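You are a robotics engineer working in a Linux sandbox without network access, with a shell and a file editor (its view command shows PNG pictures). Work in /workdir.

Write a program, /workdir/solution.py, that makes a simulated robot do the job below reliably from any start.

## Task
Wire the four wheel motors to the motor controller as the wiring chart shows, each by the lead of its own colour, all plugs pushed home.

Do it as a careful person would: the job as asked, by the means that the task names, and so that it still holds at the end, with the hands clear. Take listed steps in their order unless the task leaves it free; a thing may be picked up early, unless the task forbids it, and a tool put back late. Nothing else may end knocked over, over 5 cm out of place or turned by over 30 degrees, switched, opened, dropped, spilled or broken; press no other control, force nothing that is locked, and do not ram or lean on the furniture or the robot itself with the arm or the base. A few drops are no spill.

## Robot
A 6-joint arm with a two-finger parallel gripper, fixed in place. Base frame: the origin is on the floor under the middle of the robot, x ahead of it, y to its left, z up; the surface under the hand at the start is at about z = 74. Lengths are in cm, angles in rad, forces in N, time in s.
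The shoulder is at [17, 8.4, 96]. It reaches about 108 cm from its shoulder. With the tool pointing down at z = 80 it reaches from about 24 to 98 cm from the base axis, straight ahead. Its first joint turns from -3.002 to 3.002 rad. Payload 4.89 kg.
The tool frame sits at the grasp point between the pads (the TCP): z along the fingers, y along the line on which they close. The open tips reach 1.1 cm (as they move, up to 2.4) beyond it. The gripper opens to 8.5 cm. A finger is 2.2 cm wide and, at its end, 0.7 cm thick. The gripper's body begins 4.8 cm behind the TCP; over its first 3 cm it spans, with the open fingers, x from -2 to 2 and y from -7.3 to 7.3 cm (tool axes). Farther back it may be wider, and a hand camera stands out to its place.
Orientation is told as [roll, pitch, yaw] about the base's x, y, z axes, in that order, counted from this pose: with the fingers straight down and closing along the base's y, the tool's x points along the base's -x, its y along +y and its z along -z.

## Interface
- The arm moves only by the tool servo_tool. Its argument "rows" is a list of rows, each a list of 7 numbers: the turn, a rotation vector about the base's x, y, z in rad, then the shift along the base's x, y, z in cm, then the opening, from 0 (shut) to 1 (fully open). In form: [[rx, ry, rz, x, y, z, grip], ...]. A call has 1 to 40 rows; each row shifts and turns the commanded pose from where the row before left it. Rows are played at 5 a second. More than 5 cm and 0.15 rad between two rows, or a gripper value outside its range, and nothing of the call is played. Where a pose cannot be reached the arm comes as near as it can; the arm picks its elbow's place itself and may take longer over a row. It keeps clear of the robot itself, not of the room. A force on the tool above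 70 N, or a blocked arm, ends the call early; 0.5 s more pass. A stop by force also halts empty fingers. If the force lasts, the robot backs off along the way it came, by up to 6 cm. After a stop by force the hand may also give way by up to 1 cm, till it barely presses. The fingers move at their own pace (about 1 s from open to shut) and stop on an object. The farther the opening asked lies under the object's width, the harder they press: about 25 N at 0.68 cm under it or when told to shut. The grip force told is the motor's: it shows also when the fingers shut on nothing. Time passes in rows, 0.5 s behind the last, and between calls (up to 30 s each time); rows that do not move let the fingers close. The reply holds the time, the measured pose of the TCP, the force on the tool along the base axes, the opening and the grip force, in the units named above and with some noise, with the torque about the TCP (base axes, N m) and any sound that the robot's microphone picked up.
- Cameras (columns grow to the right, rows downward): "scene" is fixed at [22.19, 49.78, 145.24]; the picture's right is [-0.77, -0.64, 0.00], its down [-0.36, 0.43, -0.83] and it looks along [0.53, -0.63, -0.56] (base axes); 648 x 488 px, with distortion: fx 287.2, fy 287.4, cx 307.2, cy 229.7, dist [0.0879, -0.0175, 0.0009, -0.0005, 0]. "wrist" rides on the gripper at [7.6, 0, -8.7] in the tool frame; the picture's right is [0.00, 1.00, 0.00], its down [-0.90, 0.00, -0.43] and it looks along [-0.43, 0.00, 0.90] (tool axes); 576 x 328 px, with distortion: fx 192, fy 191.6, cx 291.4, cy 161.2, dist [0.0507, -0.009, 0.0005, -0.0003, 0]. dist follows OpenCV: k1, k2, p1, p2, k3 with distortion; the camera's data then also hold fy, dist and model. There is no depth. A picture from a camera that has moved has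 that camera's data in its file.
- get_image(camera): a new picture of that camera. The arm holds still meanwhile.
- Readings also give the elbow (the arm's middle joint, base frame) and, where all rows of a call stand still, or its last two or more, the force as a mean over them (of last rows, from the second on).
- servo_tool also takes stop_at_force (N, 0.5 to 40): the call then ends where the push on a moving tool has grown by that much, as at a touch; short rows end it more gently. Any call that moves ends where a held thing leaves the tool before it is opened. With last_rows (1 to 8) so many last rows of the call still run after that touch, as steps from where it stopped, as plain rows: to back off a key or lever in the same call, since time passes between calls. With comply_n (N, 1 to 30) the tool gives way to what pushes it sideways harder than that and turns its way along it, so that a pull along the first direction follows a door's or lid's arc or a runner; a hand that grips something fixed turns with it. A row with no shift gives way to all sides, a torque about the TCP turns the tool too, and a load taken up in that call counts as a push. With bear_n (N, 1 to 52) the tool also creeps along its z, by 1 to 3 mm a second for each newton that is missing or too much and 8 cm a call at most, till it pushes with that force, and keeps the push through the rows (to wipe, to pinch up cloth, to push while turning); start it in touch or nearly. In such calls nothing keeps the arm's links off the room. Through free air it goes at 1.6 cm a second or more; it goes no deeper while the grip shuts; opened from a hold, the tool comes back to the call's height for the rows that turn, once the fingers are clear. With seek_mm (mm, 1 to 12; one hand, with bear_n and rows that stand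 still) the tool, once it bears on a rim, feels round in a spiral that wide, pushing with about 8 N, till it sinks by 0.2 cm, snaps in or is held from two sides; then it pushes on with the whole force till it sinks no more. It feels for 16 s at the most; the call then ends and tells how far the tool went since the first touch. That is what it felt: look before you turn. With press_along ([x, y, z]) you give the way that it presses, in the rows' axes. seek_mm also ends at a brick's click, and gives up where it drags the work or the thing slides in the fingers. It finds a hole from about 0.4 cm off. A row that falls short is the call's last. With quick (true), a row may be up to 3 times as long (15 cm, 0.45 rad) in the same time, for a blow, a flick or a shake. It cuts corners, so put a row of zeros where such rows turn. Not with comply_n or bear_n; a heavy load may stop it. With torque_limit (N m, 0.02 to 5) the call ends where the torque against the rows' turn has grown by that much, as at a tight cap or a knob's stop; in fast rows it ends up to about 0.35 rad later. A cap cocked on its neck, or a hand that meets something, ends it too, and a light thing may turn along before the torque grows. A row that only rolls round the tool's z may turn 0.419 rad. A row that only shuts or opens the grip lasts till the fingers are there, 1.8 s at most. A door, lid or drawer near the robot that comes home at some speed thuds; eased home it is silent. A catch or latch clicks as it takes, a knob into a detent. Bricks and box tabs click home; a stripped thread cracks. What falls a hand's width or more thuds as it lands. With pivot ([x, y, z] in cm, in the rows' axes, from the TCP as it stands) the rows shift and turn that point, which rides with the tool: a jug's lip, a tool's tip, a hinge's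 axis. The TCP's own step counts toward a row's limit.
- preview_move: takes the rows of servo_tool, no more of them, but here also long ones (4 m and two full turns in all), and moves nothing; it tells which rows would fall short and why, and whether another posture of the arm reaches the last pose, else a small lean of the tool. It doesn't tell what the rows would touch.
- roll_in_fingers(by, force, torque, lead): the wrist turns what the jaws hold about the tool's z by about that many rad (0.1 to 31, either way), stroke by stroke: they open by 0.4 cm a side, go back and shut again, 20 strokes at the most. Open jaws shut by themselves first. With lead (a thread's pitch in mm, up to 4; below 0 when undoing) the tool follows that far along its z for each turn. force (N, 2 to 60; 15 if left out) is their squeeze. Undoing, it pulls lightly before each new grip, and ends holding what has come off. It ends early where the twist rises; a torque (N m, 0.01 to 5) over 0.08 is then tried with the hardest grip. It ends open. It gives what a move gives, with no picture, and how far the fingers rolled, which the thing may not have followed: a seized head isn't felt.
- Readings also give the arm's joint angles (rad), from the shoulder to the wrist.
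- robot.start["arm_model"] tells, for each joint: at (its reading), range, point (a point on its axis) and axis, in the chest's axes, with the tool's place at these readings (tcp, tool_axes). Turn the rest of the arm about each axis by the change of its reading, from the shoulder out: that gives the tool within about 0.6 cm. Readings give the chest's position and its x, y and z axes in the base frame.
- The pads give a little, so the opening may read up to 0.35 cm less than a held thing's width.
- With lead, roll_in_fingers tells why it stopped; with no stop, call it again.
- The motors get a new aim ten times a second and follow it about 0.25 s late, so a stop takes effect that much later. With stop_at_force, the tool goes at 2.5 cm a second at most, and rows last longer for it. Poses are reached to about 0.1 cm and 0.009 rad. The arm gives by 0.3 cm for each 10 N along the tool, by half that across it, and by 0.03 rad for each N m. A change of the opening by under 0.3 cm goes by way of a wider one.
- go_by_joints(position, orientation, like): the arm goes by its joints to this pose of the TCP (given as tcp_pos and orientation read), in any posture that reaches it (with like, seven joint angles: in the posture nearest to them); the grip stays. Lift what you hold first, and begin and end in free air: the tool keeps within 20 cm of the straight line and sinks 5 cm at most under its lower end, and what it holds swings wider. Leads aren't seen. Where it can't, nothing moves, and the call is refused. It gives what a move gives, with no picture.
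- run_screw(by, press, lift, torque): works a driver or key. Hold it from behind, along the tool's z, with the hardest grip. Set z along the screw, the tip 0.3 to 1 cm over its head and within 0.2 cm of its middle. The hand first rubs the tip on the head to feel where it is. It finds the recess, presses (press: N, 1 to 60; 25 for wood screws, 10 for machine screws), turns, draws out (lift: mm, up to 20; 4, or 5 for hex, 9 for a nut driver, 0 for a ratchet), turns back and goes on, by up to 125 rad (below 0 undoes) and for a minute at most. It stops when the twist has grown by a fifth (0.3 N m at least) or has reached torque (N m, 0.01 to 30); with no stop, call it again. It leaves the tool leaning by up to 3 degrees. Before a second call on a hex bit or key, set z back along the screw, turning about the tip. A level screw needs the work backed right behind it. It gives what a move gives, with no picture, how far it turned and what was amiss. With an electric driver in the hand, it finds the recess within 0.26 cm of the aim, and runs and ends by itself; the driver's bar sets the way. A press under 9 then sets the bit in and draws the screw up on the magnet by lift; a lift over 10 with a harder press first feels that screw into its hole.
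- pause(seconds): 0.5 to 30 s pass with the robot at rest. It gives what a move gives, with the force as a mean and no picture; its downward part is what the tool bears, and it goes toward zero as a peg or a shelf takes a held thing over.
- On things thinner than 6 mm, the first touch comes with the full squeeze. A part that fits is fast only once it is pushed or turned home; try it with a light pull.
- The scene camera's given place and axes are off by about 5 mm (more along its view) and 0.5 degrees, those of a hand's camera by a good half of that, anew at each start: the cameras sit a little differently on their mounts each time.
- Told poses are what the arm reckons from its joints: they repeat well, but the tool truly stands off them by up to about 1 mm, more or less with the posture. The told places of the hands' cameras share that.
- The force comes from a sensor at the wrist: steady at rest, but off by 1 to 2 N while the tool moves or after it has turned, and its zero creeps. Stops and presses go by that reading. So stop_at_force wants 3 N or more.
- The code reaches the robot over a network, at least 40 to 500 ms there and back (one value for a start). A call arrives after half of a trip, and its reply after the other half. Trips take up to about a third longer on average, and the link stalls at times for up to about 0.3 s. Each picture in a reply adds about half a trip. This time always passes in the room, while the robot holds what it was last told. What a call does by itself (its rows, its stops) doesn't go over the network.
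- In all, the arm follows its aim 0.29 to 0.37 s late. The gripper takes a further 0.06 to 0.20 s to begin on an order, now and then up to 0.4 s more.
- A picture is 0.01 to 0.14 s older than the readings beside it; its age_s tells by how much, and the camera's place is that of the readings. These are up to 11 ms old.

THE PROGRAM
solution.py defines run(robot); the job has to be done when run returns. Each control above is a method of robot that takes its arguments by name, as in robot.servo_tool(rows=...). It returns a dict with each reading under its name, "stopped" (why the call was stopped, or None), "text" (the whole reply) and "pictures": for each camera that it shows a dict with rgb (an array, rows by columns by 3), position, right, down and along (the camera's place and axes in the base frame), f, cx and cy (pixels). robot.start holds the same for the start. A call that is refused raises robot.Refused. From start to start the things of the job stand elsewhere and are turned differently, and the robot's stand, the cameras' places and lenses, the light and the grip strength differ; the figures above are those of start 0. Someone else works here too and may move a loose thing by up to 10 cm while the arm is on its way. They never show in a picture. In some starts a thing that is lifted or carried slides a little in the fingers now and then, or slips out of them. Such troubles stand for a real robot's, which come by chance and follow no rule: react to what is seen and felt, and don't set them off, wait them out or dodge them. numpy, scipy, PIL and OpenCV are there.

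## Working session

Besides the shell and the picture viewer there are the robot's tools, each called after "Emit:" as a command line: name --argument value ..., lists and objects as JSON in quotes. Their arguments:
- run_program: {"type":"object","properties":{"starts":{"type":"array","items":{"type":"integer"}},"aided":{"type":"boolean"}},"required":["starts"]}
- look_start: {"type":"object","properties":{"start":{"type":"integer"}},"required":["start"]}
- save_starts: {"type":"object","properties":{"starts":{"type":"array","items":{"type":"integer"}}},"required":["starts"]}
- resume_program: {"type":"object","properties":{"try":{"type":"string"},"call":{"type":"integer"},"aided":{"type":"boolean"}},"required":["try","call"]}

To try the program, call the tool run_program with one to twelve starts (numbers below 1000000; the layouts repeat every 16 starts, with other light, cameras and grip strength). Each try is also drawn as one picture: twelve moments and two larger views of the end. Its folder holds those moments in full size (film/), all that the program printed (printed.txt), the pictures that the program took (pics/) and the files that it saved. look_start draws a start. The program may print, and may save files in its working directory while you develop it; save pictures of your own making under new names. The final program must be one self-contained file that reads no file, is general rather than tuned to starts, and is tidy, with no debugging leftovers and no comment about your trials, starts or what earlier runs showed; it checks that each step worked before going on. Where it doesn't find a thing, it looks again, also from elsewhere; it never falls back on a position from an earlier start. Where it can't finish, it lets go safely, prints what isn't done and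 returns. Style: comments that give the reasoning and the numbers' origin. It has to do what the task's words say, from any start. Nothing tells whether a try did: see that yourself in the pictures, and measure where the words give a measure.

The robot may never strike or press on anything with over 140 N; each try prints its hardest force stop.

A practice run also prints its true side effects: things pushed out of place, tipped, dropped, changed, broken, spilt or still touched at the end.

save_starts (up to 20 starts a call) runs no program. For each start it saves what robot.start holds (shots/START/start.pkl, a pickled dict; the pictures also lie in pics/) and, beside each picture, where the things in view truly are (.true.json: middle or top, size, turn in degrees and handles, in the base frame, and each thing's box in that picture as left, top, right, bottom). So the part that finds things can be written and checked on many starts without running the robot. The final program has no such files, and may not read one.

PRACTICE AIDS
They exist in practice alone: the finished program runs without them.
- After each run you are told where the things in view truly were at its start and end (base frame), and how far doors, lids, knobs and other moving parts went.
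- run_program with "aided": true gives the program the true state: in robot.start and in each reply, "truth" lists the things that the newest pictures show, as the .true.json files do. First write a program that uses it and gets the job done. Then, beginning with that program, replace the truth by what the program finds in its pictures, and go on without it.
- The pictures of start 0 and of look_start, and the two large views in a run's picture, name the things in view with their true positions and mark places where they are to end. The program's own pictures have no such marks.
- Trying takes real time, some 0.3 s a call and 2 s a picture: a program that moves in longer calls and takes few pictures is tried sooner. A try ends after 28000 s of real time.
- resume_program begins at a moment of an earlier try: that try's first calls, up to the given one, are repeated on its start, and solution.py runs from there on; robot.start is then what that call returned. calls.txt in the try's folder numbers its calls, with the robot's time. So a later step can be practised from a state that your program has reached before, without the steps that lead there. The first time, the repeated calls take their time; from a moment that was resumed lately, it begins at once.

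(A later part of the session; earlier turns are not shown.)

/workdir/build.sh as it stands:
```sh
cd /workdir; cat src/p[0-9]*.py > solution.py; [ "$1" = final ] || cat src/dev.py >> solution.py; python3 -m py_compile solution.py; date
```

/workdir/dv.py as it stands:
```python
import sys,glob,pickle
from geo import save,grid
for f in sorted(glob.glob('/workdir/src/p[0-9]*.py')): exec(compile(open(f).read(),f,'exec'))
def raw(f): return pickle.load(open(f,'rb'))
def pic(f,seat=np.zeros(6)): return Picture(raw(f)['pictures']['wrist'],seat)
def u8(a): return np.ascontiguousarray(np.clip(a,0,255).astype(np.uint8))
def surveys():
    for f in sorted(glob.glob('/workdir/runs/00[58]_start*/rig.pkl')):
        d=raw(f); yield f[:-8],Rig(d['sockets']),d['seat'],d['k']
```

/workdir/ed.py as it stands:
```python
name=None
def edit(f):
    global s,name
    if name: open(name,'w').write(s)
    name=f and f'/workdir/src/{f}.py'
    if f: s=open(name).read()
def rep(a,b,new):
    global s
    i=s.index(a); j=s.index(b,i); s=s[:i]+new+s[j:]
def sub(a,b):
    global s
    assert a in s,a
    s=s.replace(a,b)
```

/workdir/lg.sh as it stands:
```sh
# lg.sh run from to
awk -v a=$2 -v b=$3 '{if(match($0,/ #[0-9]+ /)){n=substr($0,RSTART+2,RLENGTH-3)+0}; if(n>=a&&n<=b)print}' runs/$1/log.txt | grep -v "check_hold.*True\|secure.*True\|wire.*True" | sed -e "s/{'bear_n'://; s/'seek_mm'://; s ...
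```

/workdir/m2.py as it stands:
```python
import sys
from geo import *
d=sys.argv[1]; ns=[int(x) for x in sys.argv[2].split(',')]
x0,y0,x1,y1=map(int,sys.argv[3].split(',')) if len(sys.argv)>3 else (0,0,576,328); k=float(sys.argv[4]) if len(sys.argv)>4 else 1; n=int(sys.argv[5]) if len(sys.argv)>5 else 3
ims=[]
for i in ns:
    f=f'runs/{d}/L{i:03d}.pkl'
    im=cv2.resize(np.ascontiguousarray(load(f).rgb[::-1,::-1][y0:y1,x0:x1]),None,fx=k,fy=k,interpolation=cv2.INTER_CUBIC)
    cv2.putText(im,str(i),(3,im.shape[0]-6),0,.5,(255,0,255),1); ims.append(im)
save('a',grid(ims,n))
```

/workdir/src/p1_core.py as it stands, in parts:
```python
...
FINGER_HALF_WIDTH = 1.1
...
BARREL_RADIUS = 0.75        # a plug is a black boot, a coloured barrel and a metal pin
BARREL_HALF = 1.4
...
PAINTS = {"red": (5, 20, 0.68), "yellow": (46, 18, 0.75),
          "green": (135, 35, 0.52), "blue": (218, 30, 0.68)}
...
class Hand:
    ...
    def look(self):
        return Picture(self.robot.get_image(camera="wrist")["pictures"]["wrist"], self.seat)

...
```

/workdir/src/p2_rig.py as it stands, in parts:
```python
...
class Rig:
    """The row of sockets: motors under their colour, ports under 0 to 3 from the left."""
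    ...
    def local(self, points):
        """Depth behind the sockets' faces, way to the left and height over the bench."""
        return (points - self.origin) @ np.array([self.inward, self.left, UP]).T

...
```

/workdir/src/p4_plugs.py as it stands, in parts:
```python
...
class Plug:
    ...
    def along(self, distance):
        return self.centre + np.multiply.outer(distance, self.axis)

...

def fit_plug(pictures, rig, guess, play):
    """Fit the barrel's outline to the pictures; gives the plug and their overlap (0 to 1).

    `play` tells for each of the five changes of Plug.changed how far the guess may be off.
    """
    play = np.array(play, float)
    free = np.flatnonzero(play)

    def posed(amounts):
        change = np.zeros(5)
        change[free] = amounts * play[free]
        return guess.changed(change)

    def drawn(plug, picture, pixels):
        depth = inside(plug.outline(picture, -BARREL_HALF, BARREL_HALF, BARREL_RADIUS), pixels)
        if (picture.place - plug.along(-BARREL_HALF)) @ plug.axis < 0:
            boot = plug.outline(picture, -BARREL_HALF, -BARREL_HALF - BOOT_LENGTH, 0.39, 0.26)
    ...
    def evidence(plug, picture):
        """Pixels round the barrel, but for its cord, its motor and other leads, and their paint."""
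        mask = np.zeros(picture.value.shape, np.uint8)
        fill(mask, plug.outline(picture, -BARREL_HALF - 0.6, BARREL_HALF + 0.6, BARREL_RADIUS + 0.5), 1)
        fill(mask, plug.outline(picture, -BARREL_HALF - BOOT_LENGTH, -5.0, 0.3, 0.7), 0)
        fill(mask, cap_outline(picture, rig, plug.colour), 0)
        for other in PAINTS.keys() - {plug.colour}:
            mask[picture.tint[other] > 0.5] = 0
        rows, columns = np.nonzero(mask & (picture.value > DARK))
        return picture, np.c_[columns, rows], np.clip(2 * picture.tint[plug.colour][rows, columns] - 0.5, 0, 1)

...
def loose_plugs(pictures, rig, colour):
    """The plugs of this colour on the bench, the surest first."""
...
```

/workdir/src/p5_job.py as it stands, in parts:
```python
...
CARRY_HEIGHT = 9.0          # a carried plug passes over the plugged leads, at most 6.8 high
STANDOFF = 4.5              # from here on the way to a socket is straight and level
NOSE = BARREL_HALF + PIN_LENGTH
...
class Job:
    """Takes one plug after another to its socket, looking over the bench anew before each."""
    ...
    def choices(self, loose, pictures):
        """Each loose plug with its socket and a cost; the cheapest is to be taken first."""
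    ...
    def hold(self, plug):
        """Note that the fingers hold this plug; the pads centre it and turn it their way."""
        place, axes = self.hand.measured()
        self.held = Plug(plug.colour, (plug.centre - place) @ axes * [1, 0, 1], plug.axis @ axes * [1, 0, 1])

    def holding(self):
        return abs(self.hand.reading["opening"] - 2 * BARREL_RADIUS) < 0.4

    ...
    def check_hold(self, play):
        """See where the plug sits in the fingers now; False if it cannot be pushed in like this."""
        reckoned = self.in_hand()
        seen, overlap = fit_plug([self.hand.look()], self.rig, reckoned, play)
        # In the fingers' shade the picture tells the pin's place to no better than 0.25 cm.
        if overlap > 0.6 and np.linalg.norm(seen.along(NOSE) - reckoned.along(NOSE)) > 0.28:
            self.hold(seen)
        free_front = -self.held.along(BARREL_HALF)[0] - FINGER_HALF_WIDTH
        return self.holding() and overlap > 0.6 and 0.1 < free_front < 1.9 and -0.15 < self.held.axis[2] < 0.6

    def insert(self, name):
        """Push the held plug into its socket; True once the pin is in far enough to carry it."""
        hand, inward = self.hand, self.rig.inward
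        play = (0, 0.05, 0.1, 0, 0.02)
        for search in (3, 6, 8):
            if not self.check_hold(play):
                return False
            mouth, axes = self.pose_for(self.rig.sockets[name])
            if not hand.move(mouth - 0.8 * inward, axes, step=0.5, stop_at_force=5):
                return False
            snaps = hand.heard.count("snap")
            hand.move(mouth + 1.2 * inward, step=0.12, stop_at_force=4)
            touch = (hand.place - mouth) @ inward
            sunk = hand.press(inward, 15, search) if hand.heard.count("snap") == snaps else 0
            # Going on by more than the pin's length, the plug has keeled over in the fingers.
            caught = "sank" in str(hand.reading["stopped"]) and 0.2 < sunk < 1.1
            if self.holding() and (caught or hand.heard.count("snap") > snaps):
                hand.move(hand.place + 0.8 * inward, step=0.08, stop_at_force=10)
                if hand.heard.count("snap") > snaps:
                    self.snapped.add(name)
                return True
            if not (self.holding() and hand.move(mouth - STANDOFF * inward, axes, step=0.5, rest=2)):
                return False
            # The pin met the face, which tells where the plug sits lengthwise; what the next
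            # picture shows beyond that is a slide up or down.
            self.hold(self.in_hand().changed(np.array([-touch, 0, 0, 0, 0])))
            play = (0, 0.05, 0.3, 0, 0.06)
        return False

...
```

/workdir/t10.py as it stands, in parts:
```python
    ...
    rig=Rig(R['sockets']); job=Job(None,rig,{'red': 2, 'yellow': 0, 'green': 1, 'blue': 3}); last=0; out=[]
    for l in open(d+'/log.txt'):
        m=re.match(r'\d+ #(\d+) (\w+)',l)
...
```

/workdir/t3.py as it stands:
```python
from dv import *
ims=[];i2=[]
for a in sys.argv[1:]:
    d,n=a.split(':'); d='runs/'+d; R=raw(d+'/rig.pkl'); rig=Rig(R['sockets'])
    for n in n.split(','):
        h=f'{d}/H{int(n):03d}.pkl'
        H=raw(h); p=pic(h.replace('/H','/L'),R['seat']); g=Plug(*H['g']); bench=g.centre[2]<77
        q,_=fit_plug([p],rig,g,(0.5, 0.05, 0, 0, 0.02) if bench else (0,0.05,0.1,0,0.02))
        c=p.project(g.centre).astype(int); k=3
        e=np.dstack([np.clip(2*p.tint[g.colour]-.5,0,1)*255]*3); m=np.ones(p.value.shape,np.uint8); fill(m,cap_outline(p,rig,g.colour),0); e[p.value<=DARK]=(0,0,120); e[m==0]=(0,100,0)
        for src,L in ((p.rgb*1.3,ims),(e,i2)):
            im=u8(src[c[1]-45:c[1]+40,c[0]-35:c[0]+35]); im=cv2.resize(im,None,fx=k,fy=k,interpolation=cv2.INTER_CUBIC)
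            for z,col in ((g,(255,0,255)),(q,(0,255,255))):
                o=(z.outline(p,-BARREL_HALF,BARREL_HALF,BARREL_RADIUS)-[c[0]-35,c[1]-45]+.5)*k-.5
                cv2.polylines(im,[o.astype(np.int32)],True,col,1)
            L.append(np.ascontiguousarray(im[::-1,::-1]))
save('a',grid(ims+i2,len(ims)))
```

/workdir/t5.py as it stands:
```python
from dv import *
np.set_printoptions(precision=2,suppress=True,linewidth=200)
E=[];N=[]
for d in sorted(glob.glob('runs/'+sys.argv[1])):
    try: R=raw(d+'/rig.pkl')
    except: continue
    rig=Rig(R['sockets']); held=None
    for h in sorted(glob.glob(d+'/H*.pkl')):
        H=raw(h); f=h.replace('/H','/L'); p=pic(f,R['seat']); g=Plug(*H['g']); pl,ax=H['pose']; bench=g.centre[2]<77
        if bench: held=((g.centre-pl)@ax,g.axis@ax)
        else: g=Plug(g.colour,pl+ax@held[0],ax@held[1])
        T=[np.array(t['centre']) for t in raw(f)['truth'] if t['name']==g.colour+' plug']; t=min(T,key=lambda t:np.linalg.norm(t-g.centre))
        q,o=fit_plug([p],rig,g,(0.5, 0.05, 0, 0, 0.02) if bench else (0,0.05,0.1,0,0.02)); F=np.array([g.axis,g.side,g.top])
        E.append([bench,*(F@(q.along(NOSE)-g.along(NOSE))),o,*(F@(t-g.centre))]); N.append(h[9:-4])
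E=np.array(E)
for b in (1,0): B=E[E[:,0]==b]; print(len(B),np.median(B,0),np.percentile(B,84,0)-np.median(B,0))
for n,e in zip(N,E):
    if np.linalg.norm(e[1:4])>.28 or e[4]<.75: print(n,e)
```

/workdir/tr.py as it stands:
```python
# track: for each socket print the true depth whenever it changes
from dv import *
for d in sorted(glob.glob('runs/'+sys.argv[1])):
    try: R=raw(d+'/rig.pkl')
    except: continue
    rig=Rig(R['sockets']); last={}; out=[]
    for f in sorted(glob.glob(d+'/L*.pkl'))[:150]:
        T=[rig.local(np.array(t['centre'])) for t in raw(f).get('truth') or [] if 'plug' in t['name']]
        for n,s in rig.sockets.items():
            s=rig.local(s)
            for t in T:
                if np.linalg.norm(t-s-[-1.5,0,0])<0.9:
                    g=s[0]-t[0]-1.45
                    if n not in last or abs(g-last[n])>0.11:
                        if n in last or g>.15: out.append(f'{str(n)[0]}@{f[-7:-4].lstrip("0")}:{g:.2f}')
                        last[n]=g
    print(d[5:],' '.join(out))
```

View /workdir/v/a.png

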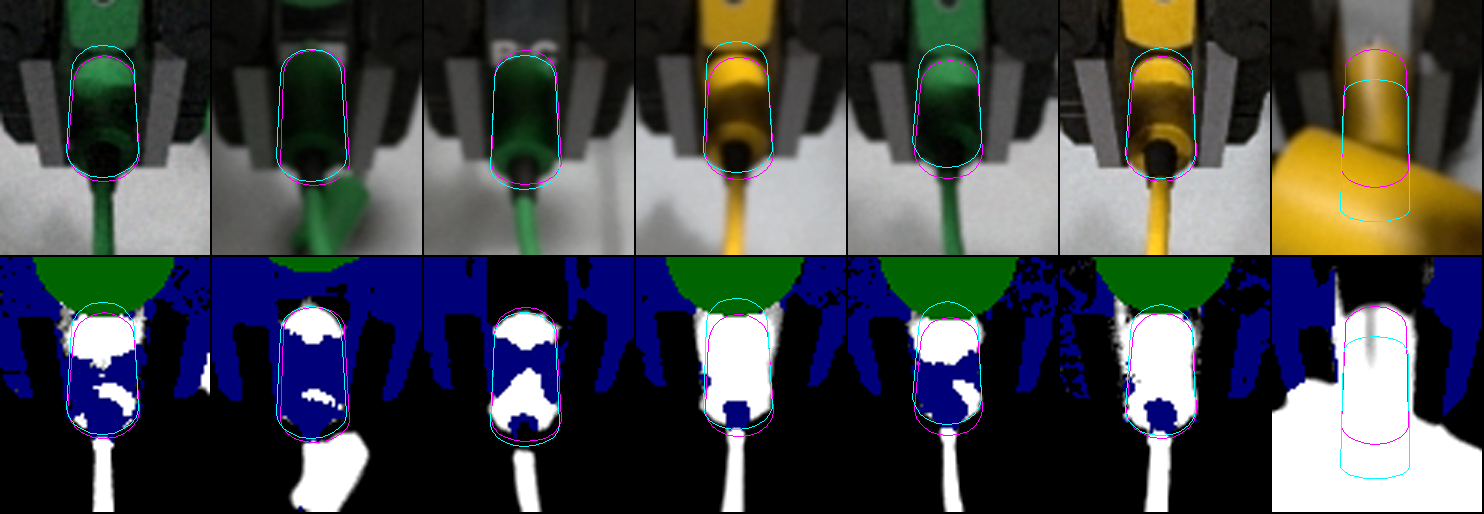

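```bash
cd /workdir && python3 - <<'E'
from ed import *
edit('p4_plugs')
sub("def fit_plug(pictures, rig, guess, play):","def fit_plug(pictures, rig, guess, play, held=False):")
sub('''    play = np.array(play, float)
''','''    play = np.array(play, float)
    # The pads mirror a held barrel, so of that only the middle strip and the two ends are used.
    half_length, radius = (BARREL_HALF + 1.4, 0.6) if held else (BARREL_HALF + 0.6, BARREL_RADIUS + 0.5)
''')
sub("-BARREL_HALF - 0.6, BARREL_HALF + 0.6, BARREL_RADIUS + 0.5), 1)","-half_length, half_length, radius), 1)")
edit(None)
E
sed -i 's/(0.5, 0.05, 0, 0, 0.02) if bench else (0,0.05,0.1,0,0.02))/(0.5, 0, 0, 0, 0.02) if bench else (0,0,0.15,0,0.03),True)/' t3.py t5.py; python3 t5.py '010*'; python3 t3.py 010_start18:74 010_start19:61,69,77,78 010_start20:65 010_start27:54
```

```text
83 [ 1.   -0.07  0.    0.    0.92  0.02 -0.   -0.05] [0.   0.05 0.   0.07 0.04 0.07 0.05 0.1 ]
83 [ 0.   -0.   -0.    0.04  0.9   0.    0.01 -0.  ] [0.   0.   0.   0.16 0.03 0.08 0.04 0.04]
start18/H074 [ 0.   -0.01  0.    0.51  0.96  0.09 -0.   -0.07]
start19/H061 [ 0.   -0.01 -0.   -0.18  0.67 -0.05 -0.04  0.  ]
start19/H069 [ 0.   -0.   -0.   -0.3   0.88 -0.15 -0.02 -0.18]
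start19/H077 [ 0.   -0.02 -0.    0.35  0.89 -0.   -0.07  0.04]
start19/H078 [ 0.   -0.01  0.   -1.79  0.66 -0.29  0.01 -0.55]
start20/H065 [ 0.   -0.    0.    0.37  0.95  0.1   0.05 -0.01]
start29/H050 [ 1.    1.14  0.   -0.04  0.97  1.16 -0.04  0.05]
start29/H051 [ 0.   -0.05 -0.    0.68  0.9   1.17  0.06  0.03]
start29/H075 [1.   0.   0.   0.   0.   0.11 0.01 0.05]
start29/H089 [ 1.   -0.95 -0.    0.33  0.66  0.11  0.02 -0.05]
start30/H051 [ 0.   -0.   -0.    0.36  0.95 -0.02  0.01 -0.04]
```

```bash
cd /workdir && python3 - <<'E'
from ed import *
edit('p5_job')
sub("STANDOFF = 4.5 ","STANDOFF = 6.0 ")
rep("        seen, overlap = fit_plug([self.hand.look()]","    def insert",'''        seen, overlap = fit_plug([self.hand.look()], self.rig, reckoned, play, held=True)
        # In the fingers' shade the picture may put the pin up to 0.45 cm off, so it counts only
        # beyond that; less is within what feeling for the hole makes good.
        slid = np.linalg.norm(seen.along(NOSE) - reckoned.along(NOSE)) > 0.45
        if not self.holding() or overlap < (0.75 if slid else 0.4):
            return False
        if slid:
            self.hold(seen)
        free_front = -self.held.along(BARREL_HALF)[0] - FINGER_HALF_WIDTH
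        return 0.1 < free_front < 1.9 and -0.15 < self.held.axis[2] < 0.6

''')
sub("play = (0, 0.05, 0.1, 0, 0.02)","play = (0, 0, 0.15, 0, 0.03)")
sub("play = (0, 0.05, 0.3, 0, 0.06)","play = (0, 0, 0.3, 0, 0.06)")
sub("(0.5, 0.05, 0, 0, 0.02)","(0.5, 0, 0, 0, 0.02)")
edit(None)
E
sh build.sh; cat > t7.py <<'E'
from dv import *
import re
np.set_printoptions(precision=0,suppress=True,linewidth=200)
chart={'red': 2, 'yellow': 0, 'green': 1, 'blue': 3}
for d in sorted(glob.glob('runs/'+sys.argv[1])):
    try: R=raw(d+'/rig.pkl')
    except: continue
    rig=Rig(R['sockets']); job=Job(None,rig,chart); n=int(re.search(r'#(\d+) choices',open(d+'/log.txt').read())[1])
    P=[pic(f'{d}/L{i:03d}.pkl',R['seat']) for i in range(n-3,n)]
    print(d[-2:],*[f'{c:.0f}:{p.colour[0]}{rig.local(p.centre)[:2]}>{str(n)[0]}'.replace('.','') for c,p,n in job.choices({c:loose_plugs(P,rig,c)[:2] for c in PAINTS},P)])
E
python3 t7.py '010*'
```

```text
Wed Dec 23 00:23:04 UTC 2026
18 -41:g[  1 -25]>1 20:b[-13 -13]>3 25:r[-4  6]>2 48:y[-12  11]>0 54:y[-10  29]>y 68:b[-10 -41]>b 90:g[  9 -43]>g
19 17:r[-19   5]>2 24:y[-8 21]>0 45:g[ -6 -19]>1 56:b[-18  -8]>3 61:r[-10  32]>r 63:b[ -8 -35]>b 77:y[-4 39]>y 90:g[-16 -35]>g
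20 -17:y[ 0 35]>y 24:r[-6 13]>2 41:y[-5 17]>0 51:b[-12  -4]>3 51:g[-11  -9]>1 61:g[ -3 -27]>g 83:b[ -8 -33]>b 87:r[-4 42]>r
22 2:b[  2 -36]>b 20:r[-12   1]>2 28:y[-3  7]>0 40:b[-7 -8]>3 57:g[-17 -11]>1 58:g[-17 -30]>g 66:y[-10  24]>y 71:r[-6 30]>r
24 -42:b[  3 -11]>3 16:r[-12  14]>2 32:y[-4 12]>0 52:g[ -4 -26]>1 72:b[ -4 -40]>b 86:g[  5 -43]>g 90:y[-15  28]>y
25 -41:b[  2 -15]>3 14:r[-11   5]>2 32:g[ -2 -20]>1 72:y[-3 25]>0 80:b[  3 -44]>b 91:g[ -3 -39]>g 93:y[ 3 43]>y 119:r[-12  34]>r
26 -46:r[ 3 12]>2 -23:y[ 1 23]>y 15:g[-14  -7]>1 25:y[-11   8]>0 63:b[ -1 -11]>3 73:r[ 7 40]>r 90:b[  1 -40]>b 102:g[-17 -26]>g
27 16:r[-15   2]>2 20:b[-11 -14]>3 21:y[-5 21]>0 60:r[-7 30]>r 75:g[ -8 -26]>1 78:b[ -6 -42]>b 81:y[-9 39]>y 94:g[  1 -43]>g
29 -37:y[ 1 25]>0 18:b[-11  -2]>3 38:r[-16  15]>2 59:g[ -4 -19]>1 61:b[-10 -31]>b 70:r[-14  43]>r 76:g[ -6 -37]>g 99:y[ 1 44]>y
30 -22:g[ -0 -25]>g 30:y[-3  9]>0 33:g[-8 -7]>1 53:b[-12 -12]>3 62:r[-2 15]>2 69:b[ -5 -40]>b 84:y[-13  25]>y 96:r[ 4 43]>r
```

Emit:
run_program --starts '[34,36,37,39,40,41,42,45,47]' --aided true

```text
start 34: the program ran to its end; ended at 845 s after 497 calls; force stops 0; side effects: none; picture: runs/011_start34/film.png
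truly, at the start (base frame, cm): red motor lead middle [60.0, -13.5, 74.3]; red plug middle [78.6, -14.5, 74.7], turned -144.0 degrees; red plug middle [55.0, -31.5, 74.7], turned -144.0 degrees; yellow motor lead middle [55.3, -10.1, 74.4]; yellow plug middle [67.9, -10.7, 74.8], turned -141.0 degrees; yellow plug middle [53.1, -22.6, 74.8], turned -142.0 degrees; green motor lead middle [25.8, -63.2, 74.3]; green plug middle [37.0, -57.2, 74.7], turned -111.0 degrees; blue motor lead middle [17.5, -42.0, 74.2]; blue plug middle [35.6, -38.1, 74.7], turned -129.0 degrees
truly, at the end (base frame, cm): red motor lead middle [56.1, -20.0, 76.5]; red plug middle [74.9, -15.5, 80.0], turned -135.0 degrees; red plug middle [51.3, -39.0, 79.5], turned -136.0 degrees; yellow motor lead middle [55.3, -22.2, 78.3]; yellow plug middle [65.6, -24.6, 80.1], turned -136.0 degrees; yellow plug middle [57.7, -32.6, 79.6], turned -134.0 degrees; green motor lead middle [41.8, -37.3, 78.4]; green plug middle [40.2, -50.1, 80.1], turned -136.0 degrees; green plug middle [54.5, -35.8, 79.5], turned -135.0 degrees; blue motor lead middle [31.4, -42.1, 76.5]; blue plug middle [31.0, -59.3, 80.1], turned -135.0 degrees; blue plug middle [48.2, -42.1, 79.5], turned -136.0 degrees
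All eight plugs are home.
cpu 44 mem 204 pics 124 draw_clear+@21 draw_clear+@27 draw_clear+@51 press_home+@60 press_home+@70 press_home+@112 review@116

start 36: the program ran to its end; ended at 660 s after 413 calls; force stops 0; side effects: none; picture: runs/011_start36/film.png
truly, at the start (base frame, cm): red motor lead middle [58.8, -24.7, 74.3]; red plug middle [77.4, -24.2, 74.7], turned -140.0 degrees; red plug middle [55.3, -43.0, 74.7], turned -140.0 degrees; yellow motor lead middle [63.4, -28.5, 74.3]; yellow plug middle [75.7, -31.2, 74.7], turned -151.0 degrees; yellow plug middle [59.1, -40.4, 74.7], turned -151.0 degrees; green motor lead middle [25.1, -61.0, 74.3]; green plug middle [29.5, -72.8, 74.7], turned -111.0 degrees; green plug middle [36.2, -55.0, 74.7], turned -111.0 degrees; blue motor lead middle [21.2, -55.2, 74.3]; blue plug middle [21.6, -73.8, 74.7], turned -128.0 degrees; blue plug middle [39.3, -50.9, 74.7], turned -128.0 degrees
truly, at the end (base frame, cm): red motor lead middle [52.4, -37.7, 76.2]; red plug middle [71.3, -33.1, 80.0], turned -135.0 degrees; red plug middle [47.8, -56.6, 79.5], turned -135.0 degrees; yellow motor lead middle [51.8, -39.9, 78.3]; yellow plug middle [62.2, -42.3, 80.1], turned -137.0 degrees; yellow plug middle [54.1, -50.3, 79.5], turned -133.0 degrees; green motor lead middle [38.3, -54.9, 78.4]; green plug middle [36.7, -67.8, 80.1], turned -136.0 degrees; green plug middle [51.0, -53.4, 79.6], turned -136.0 degrees; blue motor lead middle [27.5, -60.2, 76.7]; blue plug middle [27.5, -77.0, 80.1], turned -135.0 degrees; blue plug middle [44.6, -59.8, 79.6], turned -135.0 degrees
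All eight plugs are home.
cpu 40 mem 205 pics 107 draw_clear+@21 draw_clear+@90

start 37: the program ran to its end; ended at 594 s after 381 calls; force stops 0; side effects: none; picture: runs/011_start37/film.png
truly, at the start (base frame, cm): red motor lead middle [56.8, -5.6, 73.2]; red plug middle [74.8, -2.1, 74.7], turned -130.0 degrees; red plug middle [56.3, -23.9, 74.7], turned -130.0 degrees; yellow motor lead middle [77.9, -13.2, 74.3]; yellow plug middle [90.5, -12.2, 74.7], turned -134.0 degrees; yellow plug middle [77.2, -25.9, 74.7], turned -134.0 degrees; green motor lead middle [24.2, -42.1, 74.3]; green plug middle [26.2, -54.1, 74.7], turned -117.0 degrees; green plug middle [36.7, -38.6, 74.7], turned -120.0 degrees; blue motor lead middle [24.7, -39.2, 73.7]; blue plug middle [14.8, -55.3, 74.7], turned -169.0 degrees; blue plug middle [42.1, -45.8, 74.7], turned -159.0 degrees
truly, at the end (base frame, cm): red motor lead middle [59.5, -23.8, 76.5]; red plug middle [78.4, -19.0, 80.1], turned -136.0 degrees; red plug middle [54.8, -42.5, 79.6], turned -134.0 degrees; yellow motor lead middle [58.8, -25.7, 78.4]; yellow plug middle [69.2, -28.2, 80.1], turned -135.0 degrees; yellow plug middle [61.2, -36.2, 79.5], turned -135.0 degrees; green motor lead middle [45.3, -40.8, 78.8]; green plug middle [43.7, -53.7, 80.1], turned -134.0 degrees; green plug middle [58.1, -39.3, 79.5], turned -136.0 degrees; blue motor lead middle [34.7, -45.8, 76.5]; blue plug middle [34.5, -62.8, 80.1], turned -135.0 degrees; blue plug middle [51.6, -45.7, 79.6], turned -134.0 degrees
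All eight plugs are home.
cpu 27 mem 204 pics 100 draw_clear+@20

start 39: the program ran to its end; ended at 722 s after 386 calls; force stops 0; side effects: none; picture: runs/011_start39/film.png
truly, at the start (base frame, cm): red motor lead middle [55.6, -5.3, 74.3]; red plug middle [73.9, -1.8, 74.7], turned -130.0 degrees; red plug middle [55.0, -23.9, 74.7], turned -130.0 degrees; yellow motor lead middle [66.3, -8.8, 74.3]; yellow plug middle [78.9, -7.7, 74.7], turned -134.0 degrees; yellow plug middle [65.8, -21.5, 74.7], turned -134.0 degrees; green motor lead middle [34.1, -35.5, 74.3]; green plug middle [25.9, -45.1, 74.7], turned -172.0 degrees; green plug middle [44.7, -42.4, 74.7], turned -172.0 degrees; blue motor lead middle [16.9, -45.9, 74.3]; blue plug middle [20.4, -64.2, 74.7], turned -118.0 degrees; blue plug middle [34.1, -38.7, 74.8], turned -118.0 degrees
truly, at the end (base frame, cm): red motor lead middle [56.1, -19.9, 76.4]; red plug middle [74.9, -15.4, 80.1], turned -136.0 degrees; red plug middle [51.4, -38.9, 79.5], turned -137.0 degrees; yellow motor lead middle [55.4, -22.1, 78.3]; yellow plug middle [65.7, -24.6, 80.1], turned -136.0 degrees; yellow plug middle [57.7, -32.6, 79.5], turned -134.0 degrees; green motor lead middle [41.9, -37.1, 78.3]; green plug middle [40.3, -50.0, 80.1], turned -139.0 degrees; green plug middle [54.5, -35.8, 79.5], turned -135.0 degrees; blue motor lead middle [31.3, -42.3, 76.6]; blue plug middle [31.0, -59.3, 80.0], turned -135.0 degrees; blue plug middle [48.1, -42.1, 79.6], turned -135.0 degrees
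All eight plugs are home.
cpu 26 mem 204 pics 101 draw_clear+@30

start 40: the program ran to its end; ended at 785 s after 420 calls; force stops 0; side effects: none; picture: runs/011_start40/film.png
truly, at the start (base frame, cm): red motor lead middle [58.3, -16.9, 72.9]; red plug middle [74.8, -8.7, 74.7], turned -116.0 degrees; red plug middle [62.5, -34.7, 74.8], turned -116.0 degrees; yellow motor lead middle [60.6, -30.2, 74.3]; yellow plug middle [70.5, -22.4, 74.7], turned -101.0 degrees; yellow plug middle [67.0, -41.1, 74.7], turned -101.0 degrees; green motor lead middle [29.5, -74.5, 74.3]; green plug middle [34.3, -86.2, 74.7], turned -109.0 degrees; green plug middle [40.4, -68.2, 74.7], turned -109.0 degrees; blue motor lead middle [36.2, -60.3, 74.3]; blue plug middle [30.4, -77.9, 74.8], turned -148.0 degrees; blue plug middle [54.7, -62.3, 74.7], turned -147.0 degrees
truly, at the end (base frame, cm): red motor lead middle [62.9, -34.4, 76.5]; red plug middle [81.9, -29.6, 80.1], turned -135.0 degrees; red plug middle [58.4, -53.1, 79.5], turned -134.0 degrees; yellow motor lead middle [62.3, -36.4, 78.2]; yellow plug middle [72.7, -38.8, 80.1], turned -135.0 degrees; yellow plug middle [64.8, -46.7, 79.6], turned -135.0 degrees; green motor lead middle [48.6, -51.5, 78.7]; green plug middle [47.3, -64.2, 80.1], turned -136.0 degrees; green plug middle [61.5, -50.0, 79.5], turned -133.0 degrees; blue motor lead middle [38.4, -56.4, 76.5]; blue plug middle [38.1, -73.4, 80.1], turned -134.0 degrees; blue plug middle [55.2, -56.2, 79.5], turned -136.0 degrees
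All eight plugs are home.
cpu 25 mem 205 pics 108 draw_clear+@20 carry@91 wire@91

start 41: the program ran to its end; ended at 810 s after 435 calls; force stops 0; side effects: none; picture: runs/011_start41/film.png
truly, at the start (base frame, cm): red motor lead middle [61.4, -19.7, 74.2]; red plug middle [79.8, -16.8, 74.7], turned -132.0 degrees; red plug middle [60.4, -38.3, 74.7], turned -132.0 degrees; yellow motor lead middle [84.1, -18.4, 74.3]; yellow plug middle [97.5, -21.2, 74.7], turned -154.0 degrees; yellow plug middle [80.3, -29.5, 74.7], turned -154.0 degrees; green motor lead middle [36.5, -62.1, 74.5]; blue motor lead middle [37.0, -63.7, 74.3]; blue plug middle [36.0, -82.1, 74.7], turned -133.0 degrees; blue plug middle [55.6, -60.5, 74.7], turned -127.0 degrees
truly, at the end (base frame, cm): red motor lead middle [66.1, -30.8, 76.3]; red plug middle [85.5, -26.1, 80.0], turned -135.0 degrees; red plug middle [61.9, -49.6, 79.5], turned -134.0 degrees; yellow motor lead middle [65.1, -34.1, 77.2]; yellow plug middle [76.3, -35.2, 80.1], turned -137.0 degrees; yellow plug middle [68.3, -43.2, 79.5], turned -136.0 degrees; green motor lead middle [52.3, -47.9, 78.8]; green plug middle [50.8, -60.7, 80.1], turned -136.0 degrees; green plug middle [65.1, -46.4, 79.5], turned -135.0 degrees; blue motor lead middle [41.9, -52.8, 76.4]; blue plug middle [41.6, -69.9, 80.0], turned -135.0 degrees; blue plug middle [58.8, -52.8, 79.5], turned -135.0 degrees
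All eight plugs are home.
cpu 36 mem 204 pics 109 draw_clear+@22 draw_clear+@91 press_home+@100

start 42: the program ran to its end; ended at 1058 s after 529 calls; force stops 0; side effects: none; picture: runs/011_start42/film.png
truly, at the start (base frame, cm): red motor lead middle [65.5, -32.1, 74.3]; red plug middle [84.1, -32.9, 74.7], turned -141.0 degrees; red plug middle [60.8, -50.2, 74.7], turned -143.0 degrees; yellow motor lead middle [57.0, -33.3, 74.4]; yellow plug middle [67.1, -40.8, 74.7], turned -175.0 degrees; yellow plug middle [48.3, -42.6, 74.7], turned -176.0 degrees; green motor lead middle [22.7, -50.1, 74.3]; green plug middle [19.9, -62.4, 74.7], turned -144.0 degrees; green plug middle [35.3, -51.3, 74.7], turned -144.0 degrees; blue motor lead middle [21.9, -66.8, 74.3]; blue plug middle [22.7, -85.1, 74.7], turned -130.0 degrees; blue plug middle [41.4, -62.9, 74.7], turned -130.0 degrees
truly, at the end (base frame, cm): red motor lead middle [52.5, -37.4, 77.2]; red plug middle [71.3, -33.1, 80.1], turned -135.0 degrees; red plug middle [47.8, -56.6, 79.5], turned -135.0 degrees; yellow motor lead middle [51.8, -40.0, 77.7]; yellow plug middle [62.1, -42.3, 80.1], turned -135.0 degrees; yellow plug middle [54.2, -50.3, 79.5], turned -135.0 degrees; green motor lead middle [38.3, -55.0, 78.4]; green plug middle [36.7, -67.8, 80.1], turned -135.0 degrees; green plug middle [51.0, -53.5, 79.5], turned -135.0 degrees; blue motor lead middle [26.4, -60.3, 76.6]; blue plug middle [27.5, -77.0, 80.0], turned -136.0 degrees; blue plug middle [44.6, -59.8, 79.5], turned -136.0 degrees
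All eight plugs are home.
cpu 42 mem 205 pics 130 draw_clear+@20 draw_clear+@26 draw_clear+@59 draw_clear+@92 draw_clear+@98 draw_clear+@113

start 45: the program ran to its end; ended at 608 s after 396 calls; force stops 0; side effects: none; picture: runs/011_start45/film.png
truly, at the start (base frame, cm): red motor lead middle [63.4, -6.2, 73.2]; red plug middle [81.7, -5.3, 74.7], turned -139.0 degrees; red plug middle [60.3, -24.2, 74.7], turned -139.0 degrees; yellow motor lead middle [80.2, -15.5, 74.3]; yellow plug middle [92.9, -14.8, 74.7], turned -136.0 degrees; yellow plug middle [79.2, -28.1, 74.7], turned -136.0 degrees; green motor lead middle [32.7, -55.2, 74.3]; green plug middle [30.2, -67.6, 74.7], turned -143.0 degrees; green plug middle [45.3, -56.1, 74.7], turned -143.0 degrees; blue motor lead middle [33.3, -41.6, 74.3]; blue plug middle [32.0, -60.2, 74.8], turned -134.0 degrees; blue plug middle [51.8, -38.9, 74.7], turned -133.0 degrees
truly, at the end (base frame, cm): red motor lead middle [62.8, -27.3, 76.5]; red plug middle [81.9, -22.6, 80.1], turned -133.0 degrees; red plug middle [58.4, -46.0, 79.6], turned -134.0 degrees; yellow motor lead middle [62.2, -29.3, 78.5]; yellow plug middle [72.7, -31.7, 80.1], turned -134.0 degrees; yellow plug middle [64.8, -39.7, 79.5], turned -135.0 degrees; green motor lead middle [48.7, -44.4, 78.4]; green plug middle [47.3, -57.2, 80.0], turned -135.0 degrees; green plug middle [61.5, -42.9, 79.6], turned -133.0 degrees; blue motor lead middle [40.5, -46.5, 77.1]; blue plug middle [46.1, -53.1, 78.7], turned -59.0 degrees; blue plug middle [55.2, -49.2, 79.6], turned -134.0 degrees
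Not done: a plug is nowhere to be seen on the bench. Sockets without their plug: ['blue']
cpu 45 mem 281 pics 108 draw_clear+@22

start 47: the program ran to its end; ended at 774 s after 483 calls; force stops 0; side effects: none; picture: runs/011_start47/film.png
truly, at the start (base frame, cm): red motor lead middle [52.2, -5.1, 73.9]; red plug middle [68.2, 4.2, 74.7], turned -111.0 degrees; red plug middle [57.9, -22.8, 74.7], turned -111.0 degrees; yellow motor lead middle [69.3, -9.4, 74.3]; yellow plug middle [81.9, -9.7, 74.7], turned -140.0 degrees; yellow plug middle [67.3, -21.9, 74.7], turned -140.0 degrees; green motor lead middle [21.7, -41.1, 74.3]; green plug middle [22.8, -53.7, 74.7], turned -126.0 degrees; green plug middle [34.0, -38.4, 74.7], turned -126.0 degrees; blue motor lead middle [30.9, -49.4, 74.2]; blue plug middle [33.6, -67.9, 74.7], turned -121.0 degrees; blue plug middle [48.7, -43.1, 74.7], turned -121.0 degrees
truly, at the end (base frame, cm): red motor lead middle [59.5, -16.6, 76.4]; red plug middle [78.4, -11.9, 80.1], turned -135.0 degrees; red plug middle [54.9, -35.4, 79.5], turned -135.0 degrees; yellow motor lead middle [58.8, -18.7, 78.3]; yellow plug middle [69.2, -21.1, 80.1], turned -135.0 degrees; yellow plug middle [61.2, -29.1, 79.6], turned -135.0 degrees; green motor lead middle [45.3, -33.7, 78.7]; green plug middle [43.7, -46.6, 80.1], turned -135.0 degrees; green plug middle [58.0, -32.3, 79.5], turned -135.0 degrees; blue motor lead middle [34.3, -38.9, 76.7]; blue plug middle [34.5, -55.8, 80.1], turned -135.0 degrees; blue plug middle [51.7, -38.6, 79.5], turned -135.0 degrees
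All eight plugs are home.
cpu 41 mem 204 pics 121 draw_clear+@22 draw_clear+@28 draw_clear+@53 draw_clear+@104
```

```bash
cd /workdir; cat > ch.sh <<'E'
grep choices runs/$1/log.txt | sed -e 's/({.*}) ->//; s/  */ /g; s/ 0.75\]/]/g; s/\.[0-9]*//g; s/choices//; s/\/0//g' | cut -c1-${2:-170}
E
sh ch.sh 011_start45; python3 tr.py '011_*'; python3 m2.py 011_start45 16,50,58,67,75,101
```

```text
53 #20  ((-36 y[ 0 25]@-1 0) (17 b[-11 -1]@2 3) (38 r[-15 14]@-3 2) (59 g[ -3 -18]@-9 1) (61 b[-10 -30]@2 blue) (69 r[-13 42]@-4 red) (75 g[ -6 -37]@-7 green) (97 y[ 0 44
93 #26  ((17 b[-11 -1]@2 3) (37 r[-15 14]@-4 2) (59 y[-6 26]@-2 0) (60 g[ -3 -18]@-8 1) (60 b[-10 -30]@3 blue) (75 g[ -6 -37]@-9 green) (80 r[-13 42]@-4 red) (95 y[ 0 44]
155 #35  ((17 r[-15 14]@-4 2) (27 g[ -3 -18]@-7 1) (58 y[-6 26]@-4 0) (61 b[-10 -30]@3 blue) (75 g[ -6 -37]@-7 green) (80 r[-13 42]@-4 red) (95 y[ 0 44]@-5 yellow))
224 #44  ((28 g[ -3 -18]@-7 1) (43 y[-6 26]@-1 0) (61 b[-10 -30]@3 blue) (75 g[ -6 -37]@-7 green) (87 y[ 0 44]@-5 yellow) (113 r[-14 38]@64 red))
295 #53  ((43 y[-6 26]@-1 0) (59 g[ -9 -24]@-52 green) (78 b[-10 -19]@53 blue) (87 y[ 0 44]@-5 yellow) (113 r[-14 38]@64 red))
357 #62  ((40 y[-8 30]@34 yellow) (59 g[ -9 -24]@-51 green) (77 b[-10 -19]@53 blue) (95 r[-14 38]@64 red))
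422 #71  ((59 g[ -9 -24]@-51 green) (64 r[-14 38]@64 red) (77 b[-10 -19]@54 blue))
491 #85  ((64 r[-14 38]@64 red))
574 #99  ()
603 #108  ()
011_start34 2@59:0.40 2@60:0.05 0@69:0.20 0@70:0.05
011_start36 
011_start37 
011_start39 
011_start40 
011_start41 r@99:0.17 r@100:-0.11
011_start42 
011_start45 
011_start47 
```

View /workdir/v/a.png

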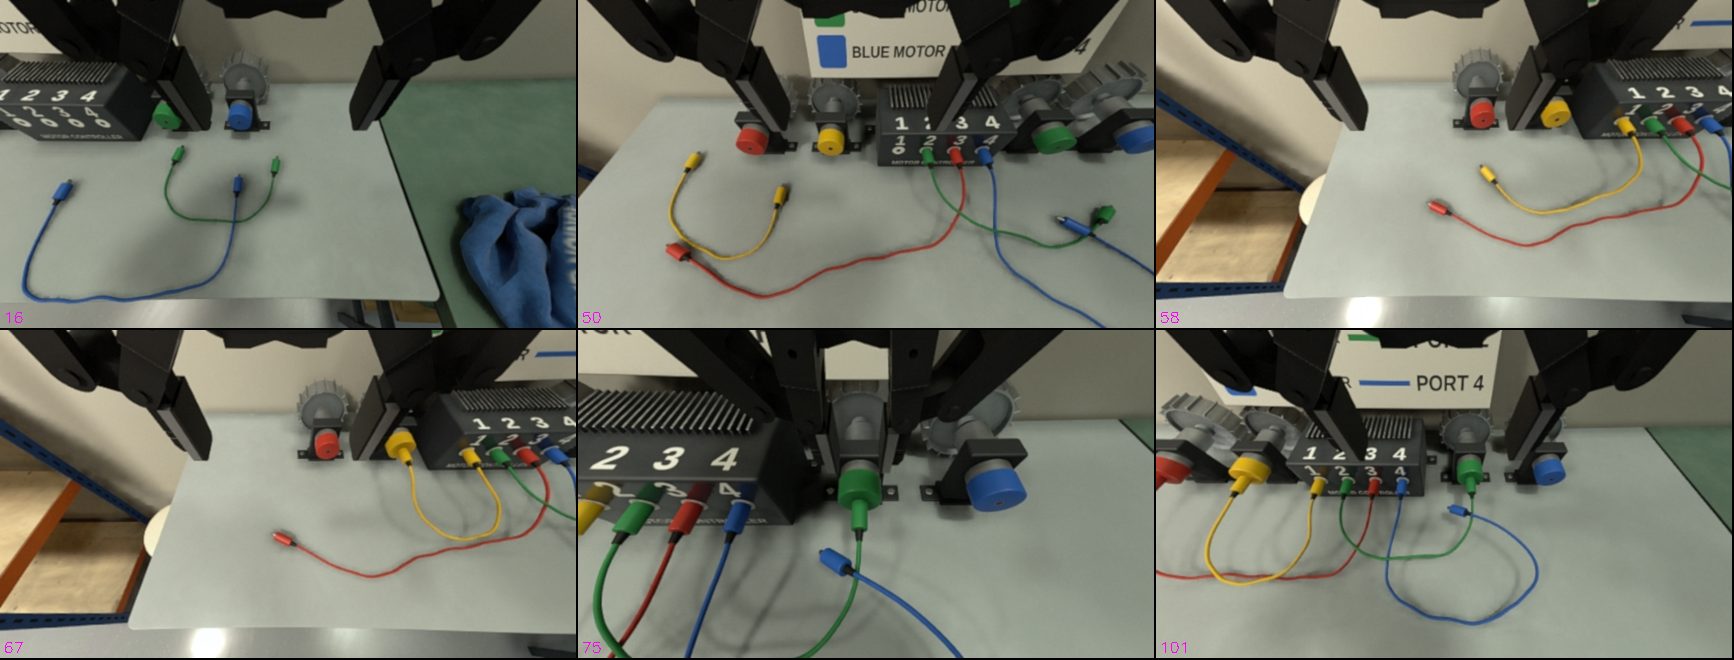

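```bash
cd /workdir && cat > dc.py <<'E'
import re,glob,sys
for d in sorted(glob.glob('runs/'+sys.argv[1])):
    L=open(d+'/log.txt').read().split('\n'); f=lambda s:re.sub(r'\s+',' ',re.sub(r'(\d)\.\d*(?=[ \]])(?=[^\[]*\])',r'\1',s))
    for i,l in enumerate(L):
        if ' draw_clear' in l:
            n=l.split()[1]; g=[f(x.split('-> ')[1]).replace('lean','l').replace('grip','') for x in L if f' {n} cheapest' in x]; c=l.split('(')[1][0]
            nx=next((x for x in L[i:] if 'choices' in x),'->').split('->')[-1]
            print(d[-2:],n,f(l.split('(')[1].split('/')[0]),l[-5:],'|',*g,'| then',*[f(x) for x in re.findall(r'\((-?\d+)\.\d+ (%s\[.*?)/'%c,nx) for x in [' '.join(x)]])
E
python3 dc.py '011*'; sh lg.sh 011_start40 90 91; python3 m2.py 011_start40 88,95 0,0,576,328 1 2; cp v/a.png v/b.png; python3 m2.py 011_start42 90,111 0,0,576,328 1 2; python3 -c "
import cv2,numpy as np
a,b=cv2.imread('v/a.png'),cv2.imread('v/b.png'); cv2.imwrite('v/a.png',np.vstack([b,a]))"
```

```text
34 #21 g[ 1 -25 0]@26  True | None [ -3 -27] l0.25 op1.7 c0.56 e0.0 | then 68 g[ -5 -27 0]@23 82 g[ 7 -41 0]@19
34 #27 r[ 0 34 0]@-10  True | None [-2 34] l0.03 op1.7 c0.13 e0.0 | then 41 r[-4 5 0]@-8 120 r[-2 38 0]@2
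34 #51 r[-4 5 0]@-8  True | None [-7 6] l0.03 op1.7 c0.12 e0.0 | then 42 r[-8 6 0]@-2 111 r[-2 38 0]@2
36 #21 y[ 0 35 0]@-18  True | None [-2 36] l0.03 op1.7 c0.15 e0.0 | then 41 y[-4 17 0]@-18 84 y[-6 37 0]@-12
36 #90 b[-11 -4 0]@8  True | [-11 -4] l0.15 op3.2 c2.85 e3.5 [-14 -4] l0.03 op1.7 c0.12 e0.0 | then 19 b[-16 -5 0]@7
37 #20 y[ 2 25 0]@4  True | None [-1 25] l0.25 op1.7 c0.36 e0.0 | then 52 y[-6 22 0]@-6 79 y[ 0 42 0]@5
39 #30 g[-3 -9 0]@-37  True | None [-7 -6] l0.03 op1.7 c0.31 e0.0 | then 13 g[-8 -7 0]@-42 89 g[-14 -24 0]@-39
40 #20 b[ 2 -11 0]@-17  True | None [-4 -9] l0.03 op1.7 c0.43 e0.0 | then 17 b[-6 -8 0]@-11 71 b[ -3 -39 0]@-13
41 #22 b[ 1 -14 0]@9  True | None [ -3 -15] l0.03 op1.7 c0.32 e0.0 | then 37 b[ -7 -11 0]@13 64 b[ 3 -43 0]@3
41 #91 r[-12 9 0]@-42  True | [-13 9] l0.15 op2.3 c2.19 e2.0 [-16 12] l0.03 op1.7 c0.33 e0.0 | then 54 r[-17 4 0]@-39
42 #20 r[ 3 11 0]@-2  True | None [-2 12] l0.25 op1.7 c0.48 e0.0 | then 44 r[-6 13 0]@-9 74 r[ 7 40 0]@-11
42 #26 y[ 0 22 0]@-41  True | None [-5 26] l0.03 op1.7 c0.56 e0.0 | then 23 y[-11 8 0]@-31 57 y[-5 25 0]@-32
42 #59 r[ 4 36 0]@34  True | None [-4 32] l0.25 op1.7 c0.98 e0.0 | then 85 r[-6 32 0]@16
42 #92 g[-13 -18 0]@-46  True | [-14 -18 ] l0.15 op2.3 c1.49 e2.0 [-17 -15] l0.03 op1.7 c0.43 e0.0 | then 97 g[-18 -14 0]@-45
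42 #98 b[ -2 -36 0]@-29  True | None [ -5 -34] l0.03 op1.7 c0.20 e0.0 | then 81 b[ -7 -35 0]@-18
42 #113 g[-18 -13 0]@-45  True | [-18 -13] l0.15 op3.2 c2.33 e0.0 [-20 -11] l0.03 op1.7 c0.32 e0.0 | then 37 g[-20 -7 0]@-46
45 #22 y[ 0 25 0]@-0  True | None [-2 25 ] l0.03 op1.7 c0.11 e0.0 | then 59 y[-6 26 0]@-2 95 y[ 0 44 0]@-6
47 #22 b[ -0 -12 0]@15  True | None [ -4 -12] l0.03 op1.7 c0.22 e0.0 | then 33 b[ -7 -13 0]@10 101 b[ 6 -40 0]@15
47 #28 y[-0 35 0]@-5  True | None [-3 35] l0.03 op1.7 c0.17 e0.0 | then 65 y[-2 16 0]@-7 70 y[-5 36 0]@-2
47 #53 b[ 6 -39 0]@-11  True | None [ 0 -39] l0.25 op1.7 c0.47 e0.0 | then 85 b[ -5 -42 0]@-13
47 #104 g[-18 -22 0]@-83  True | [-18 -22] l0.15 op3.2 c1.59 e0.0 [-19 -17] l0.03 op1.7 c0.61 e0.0 | then 46 g[-20 -13 0]@-57
653 #90 close_look (r[-22.13 37.27 0.75]@78/0) -> (r[-22.13 37.26 0.75]@78/0)
653 #90 cheapest () -> grip[-22.2 36.96] lean0.15 op3.2 c0.00 e0.0
668 #90 pinch (grip[-22.2 36.96] lean0.15 op3.2 c0.00 e0.0 1.15 1.70) -> True
668 hold: fit [0. 0. 0.] tilt 0>0 held [-0.32 -0. 1.9 ] true [-0.01 0.04 -0.05] tilt 90
679 st [-11.19 31.9 10.79] {F5} op 1.47 
681 #91 carry (red) -> False
692 #91 lay_down () -> None
692 #91 wire (r[-22.13 37.27 0.75]@78/0 red) -> False
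```

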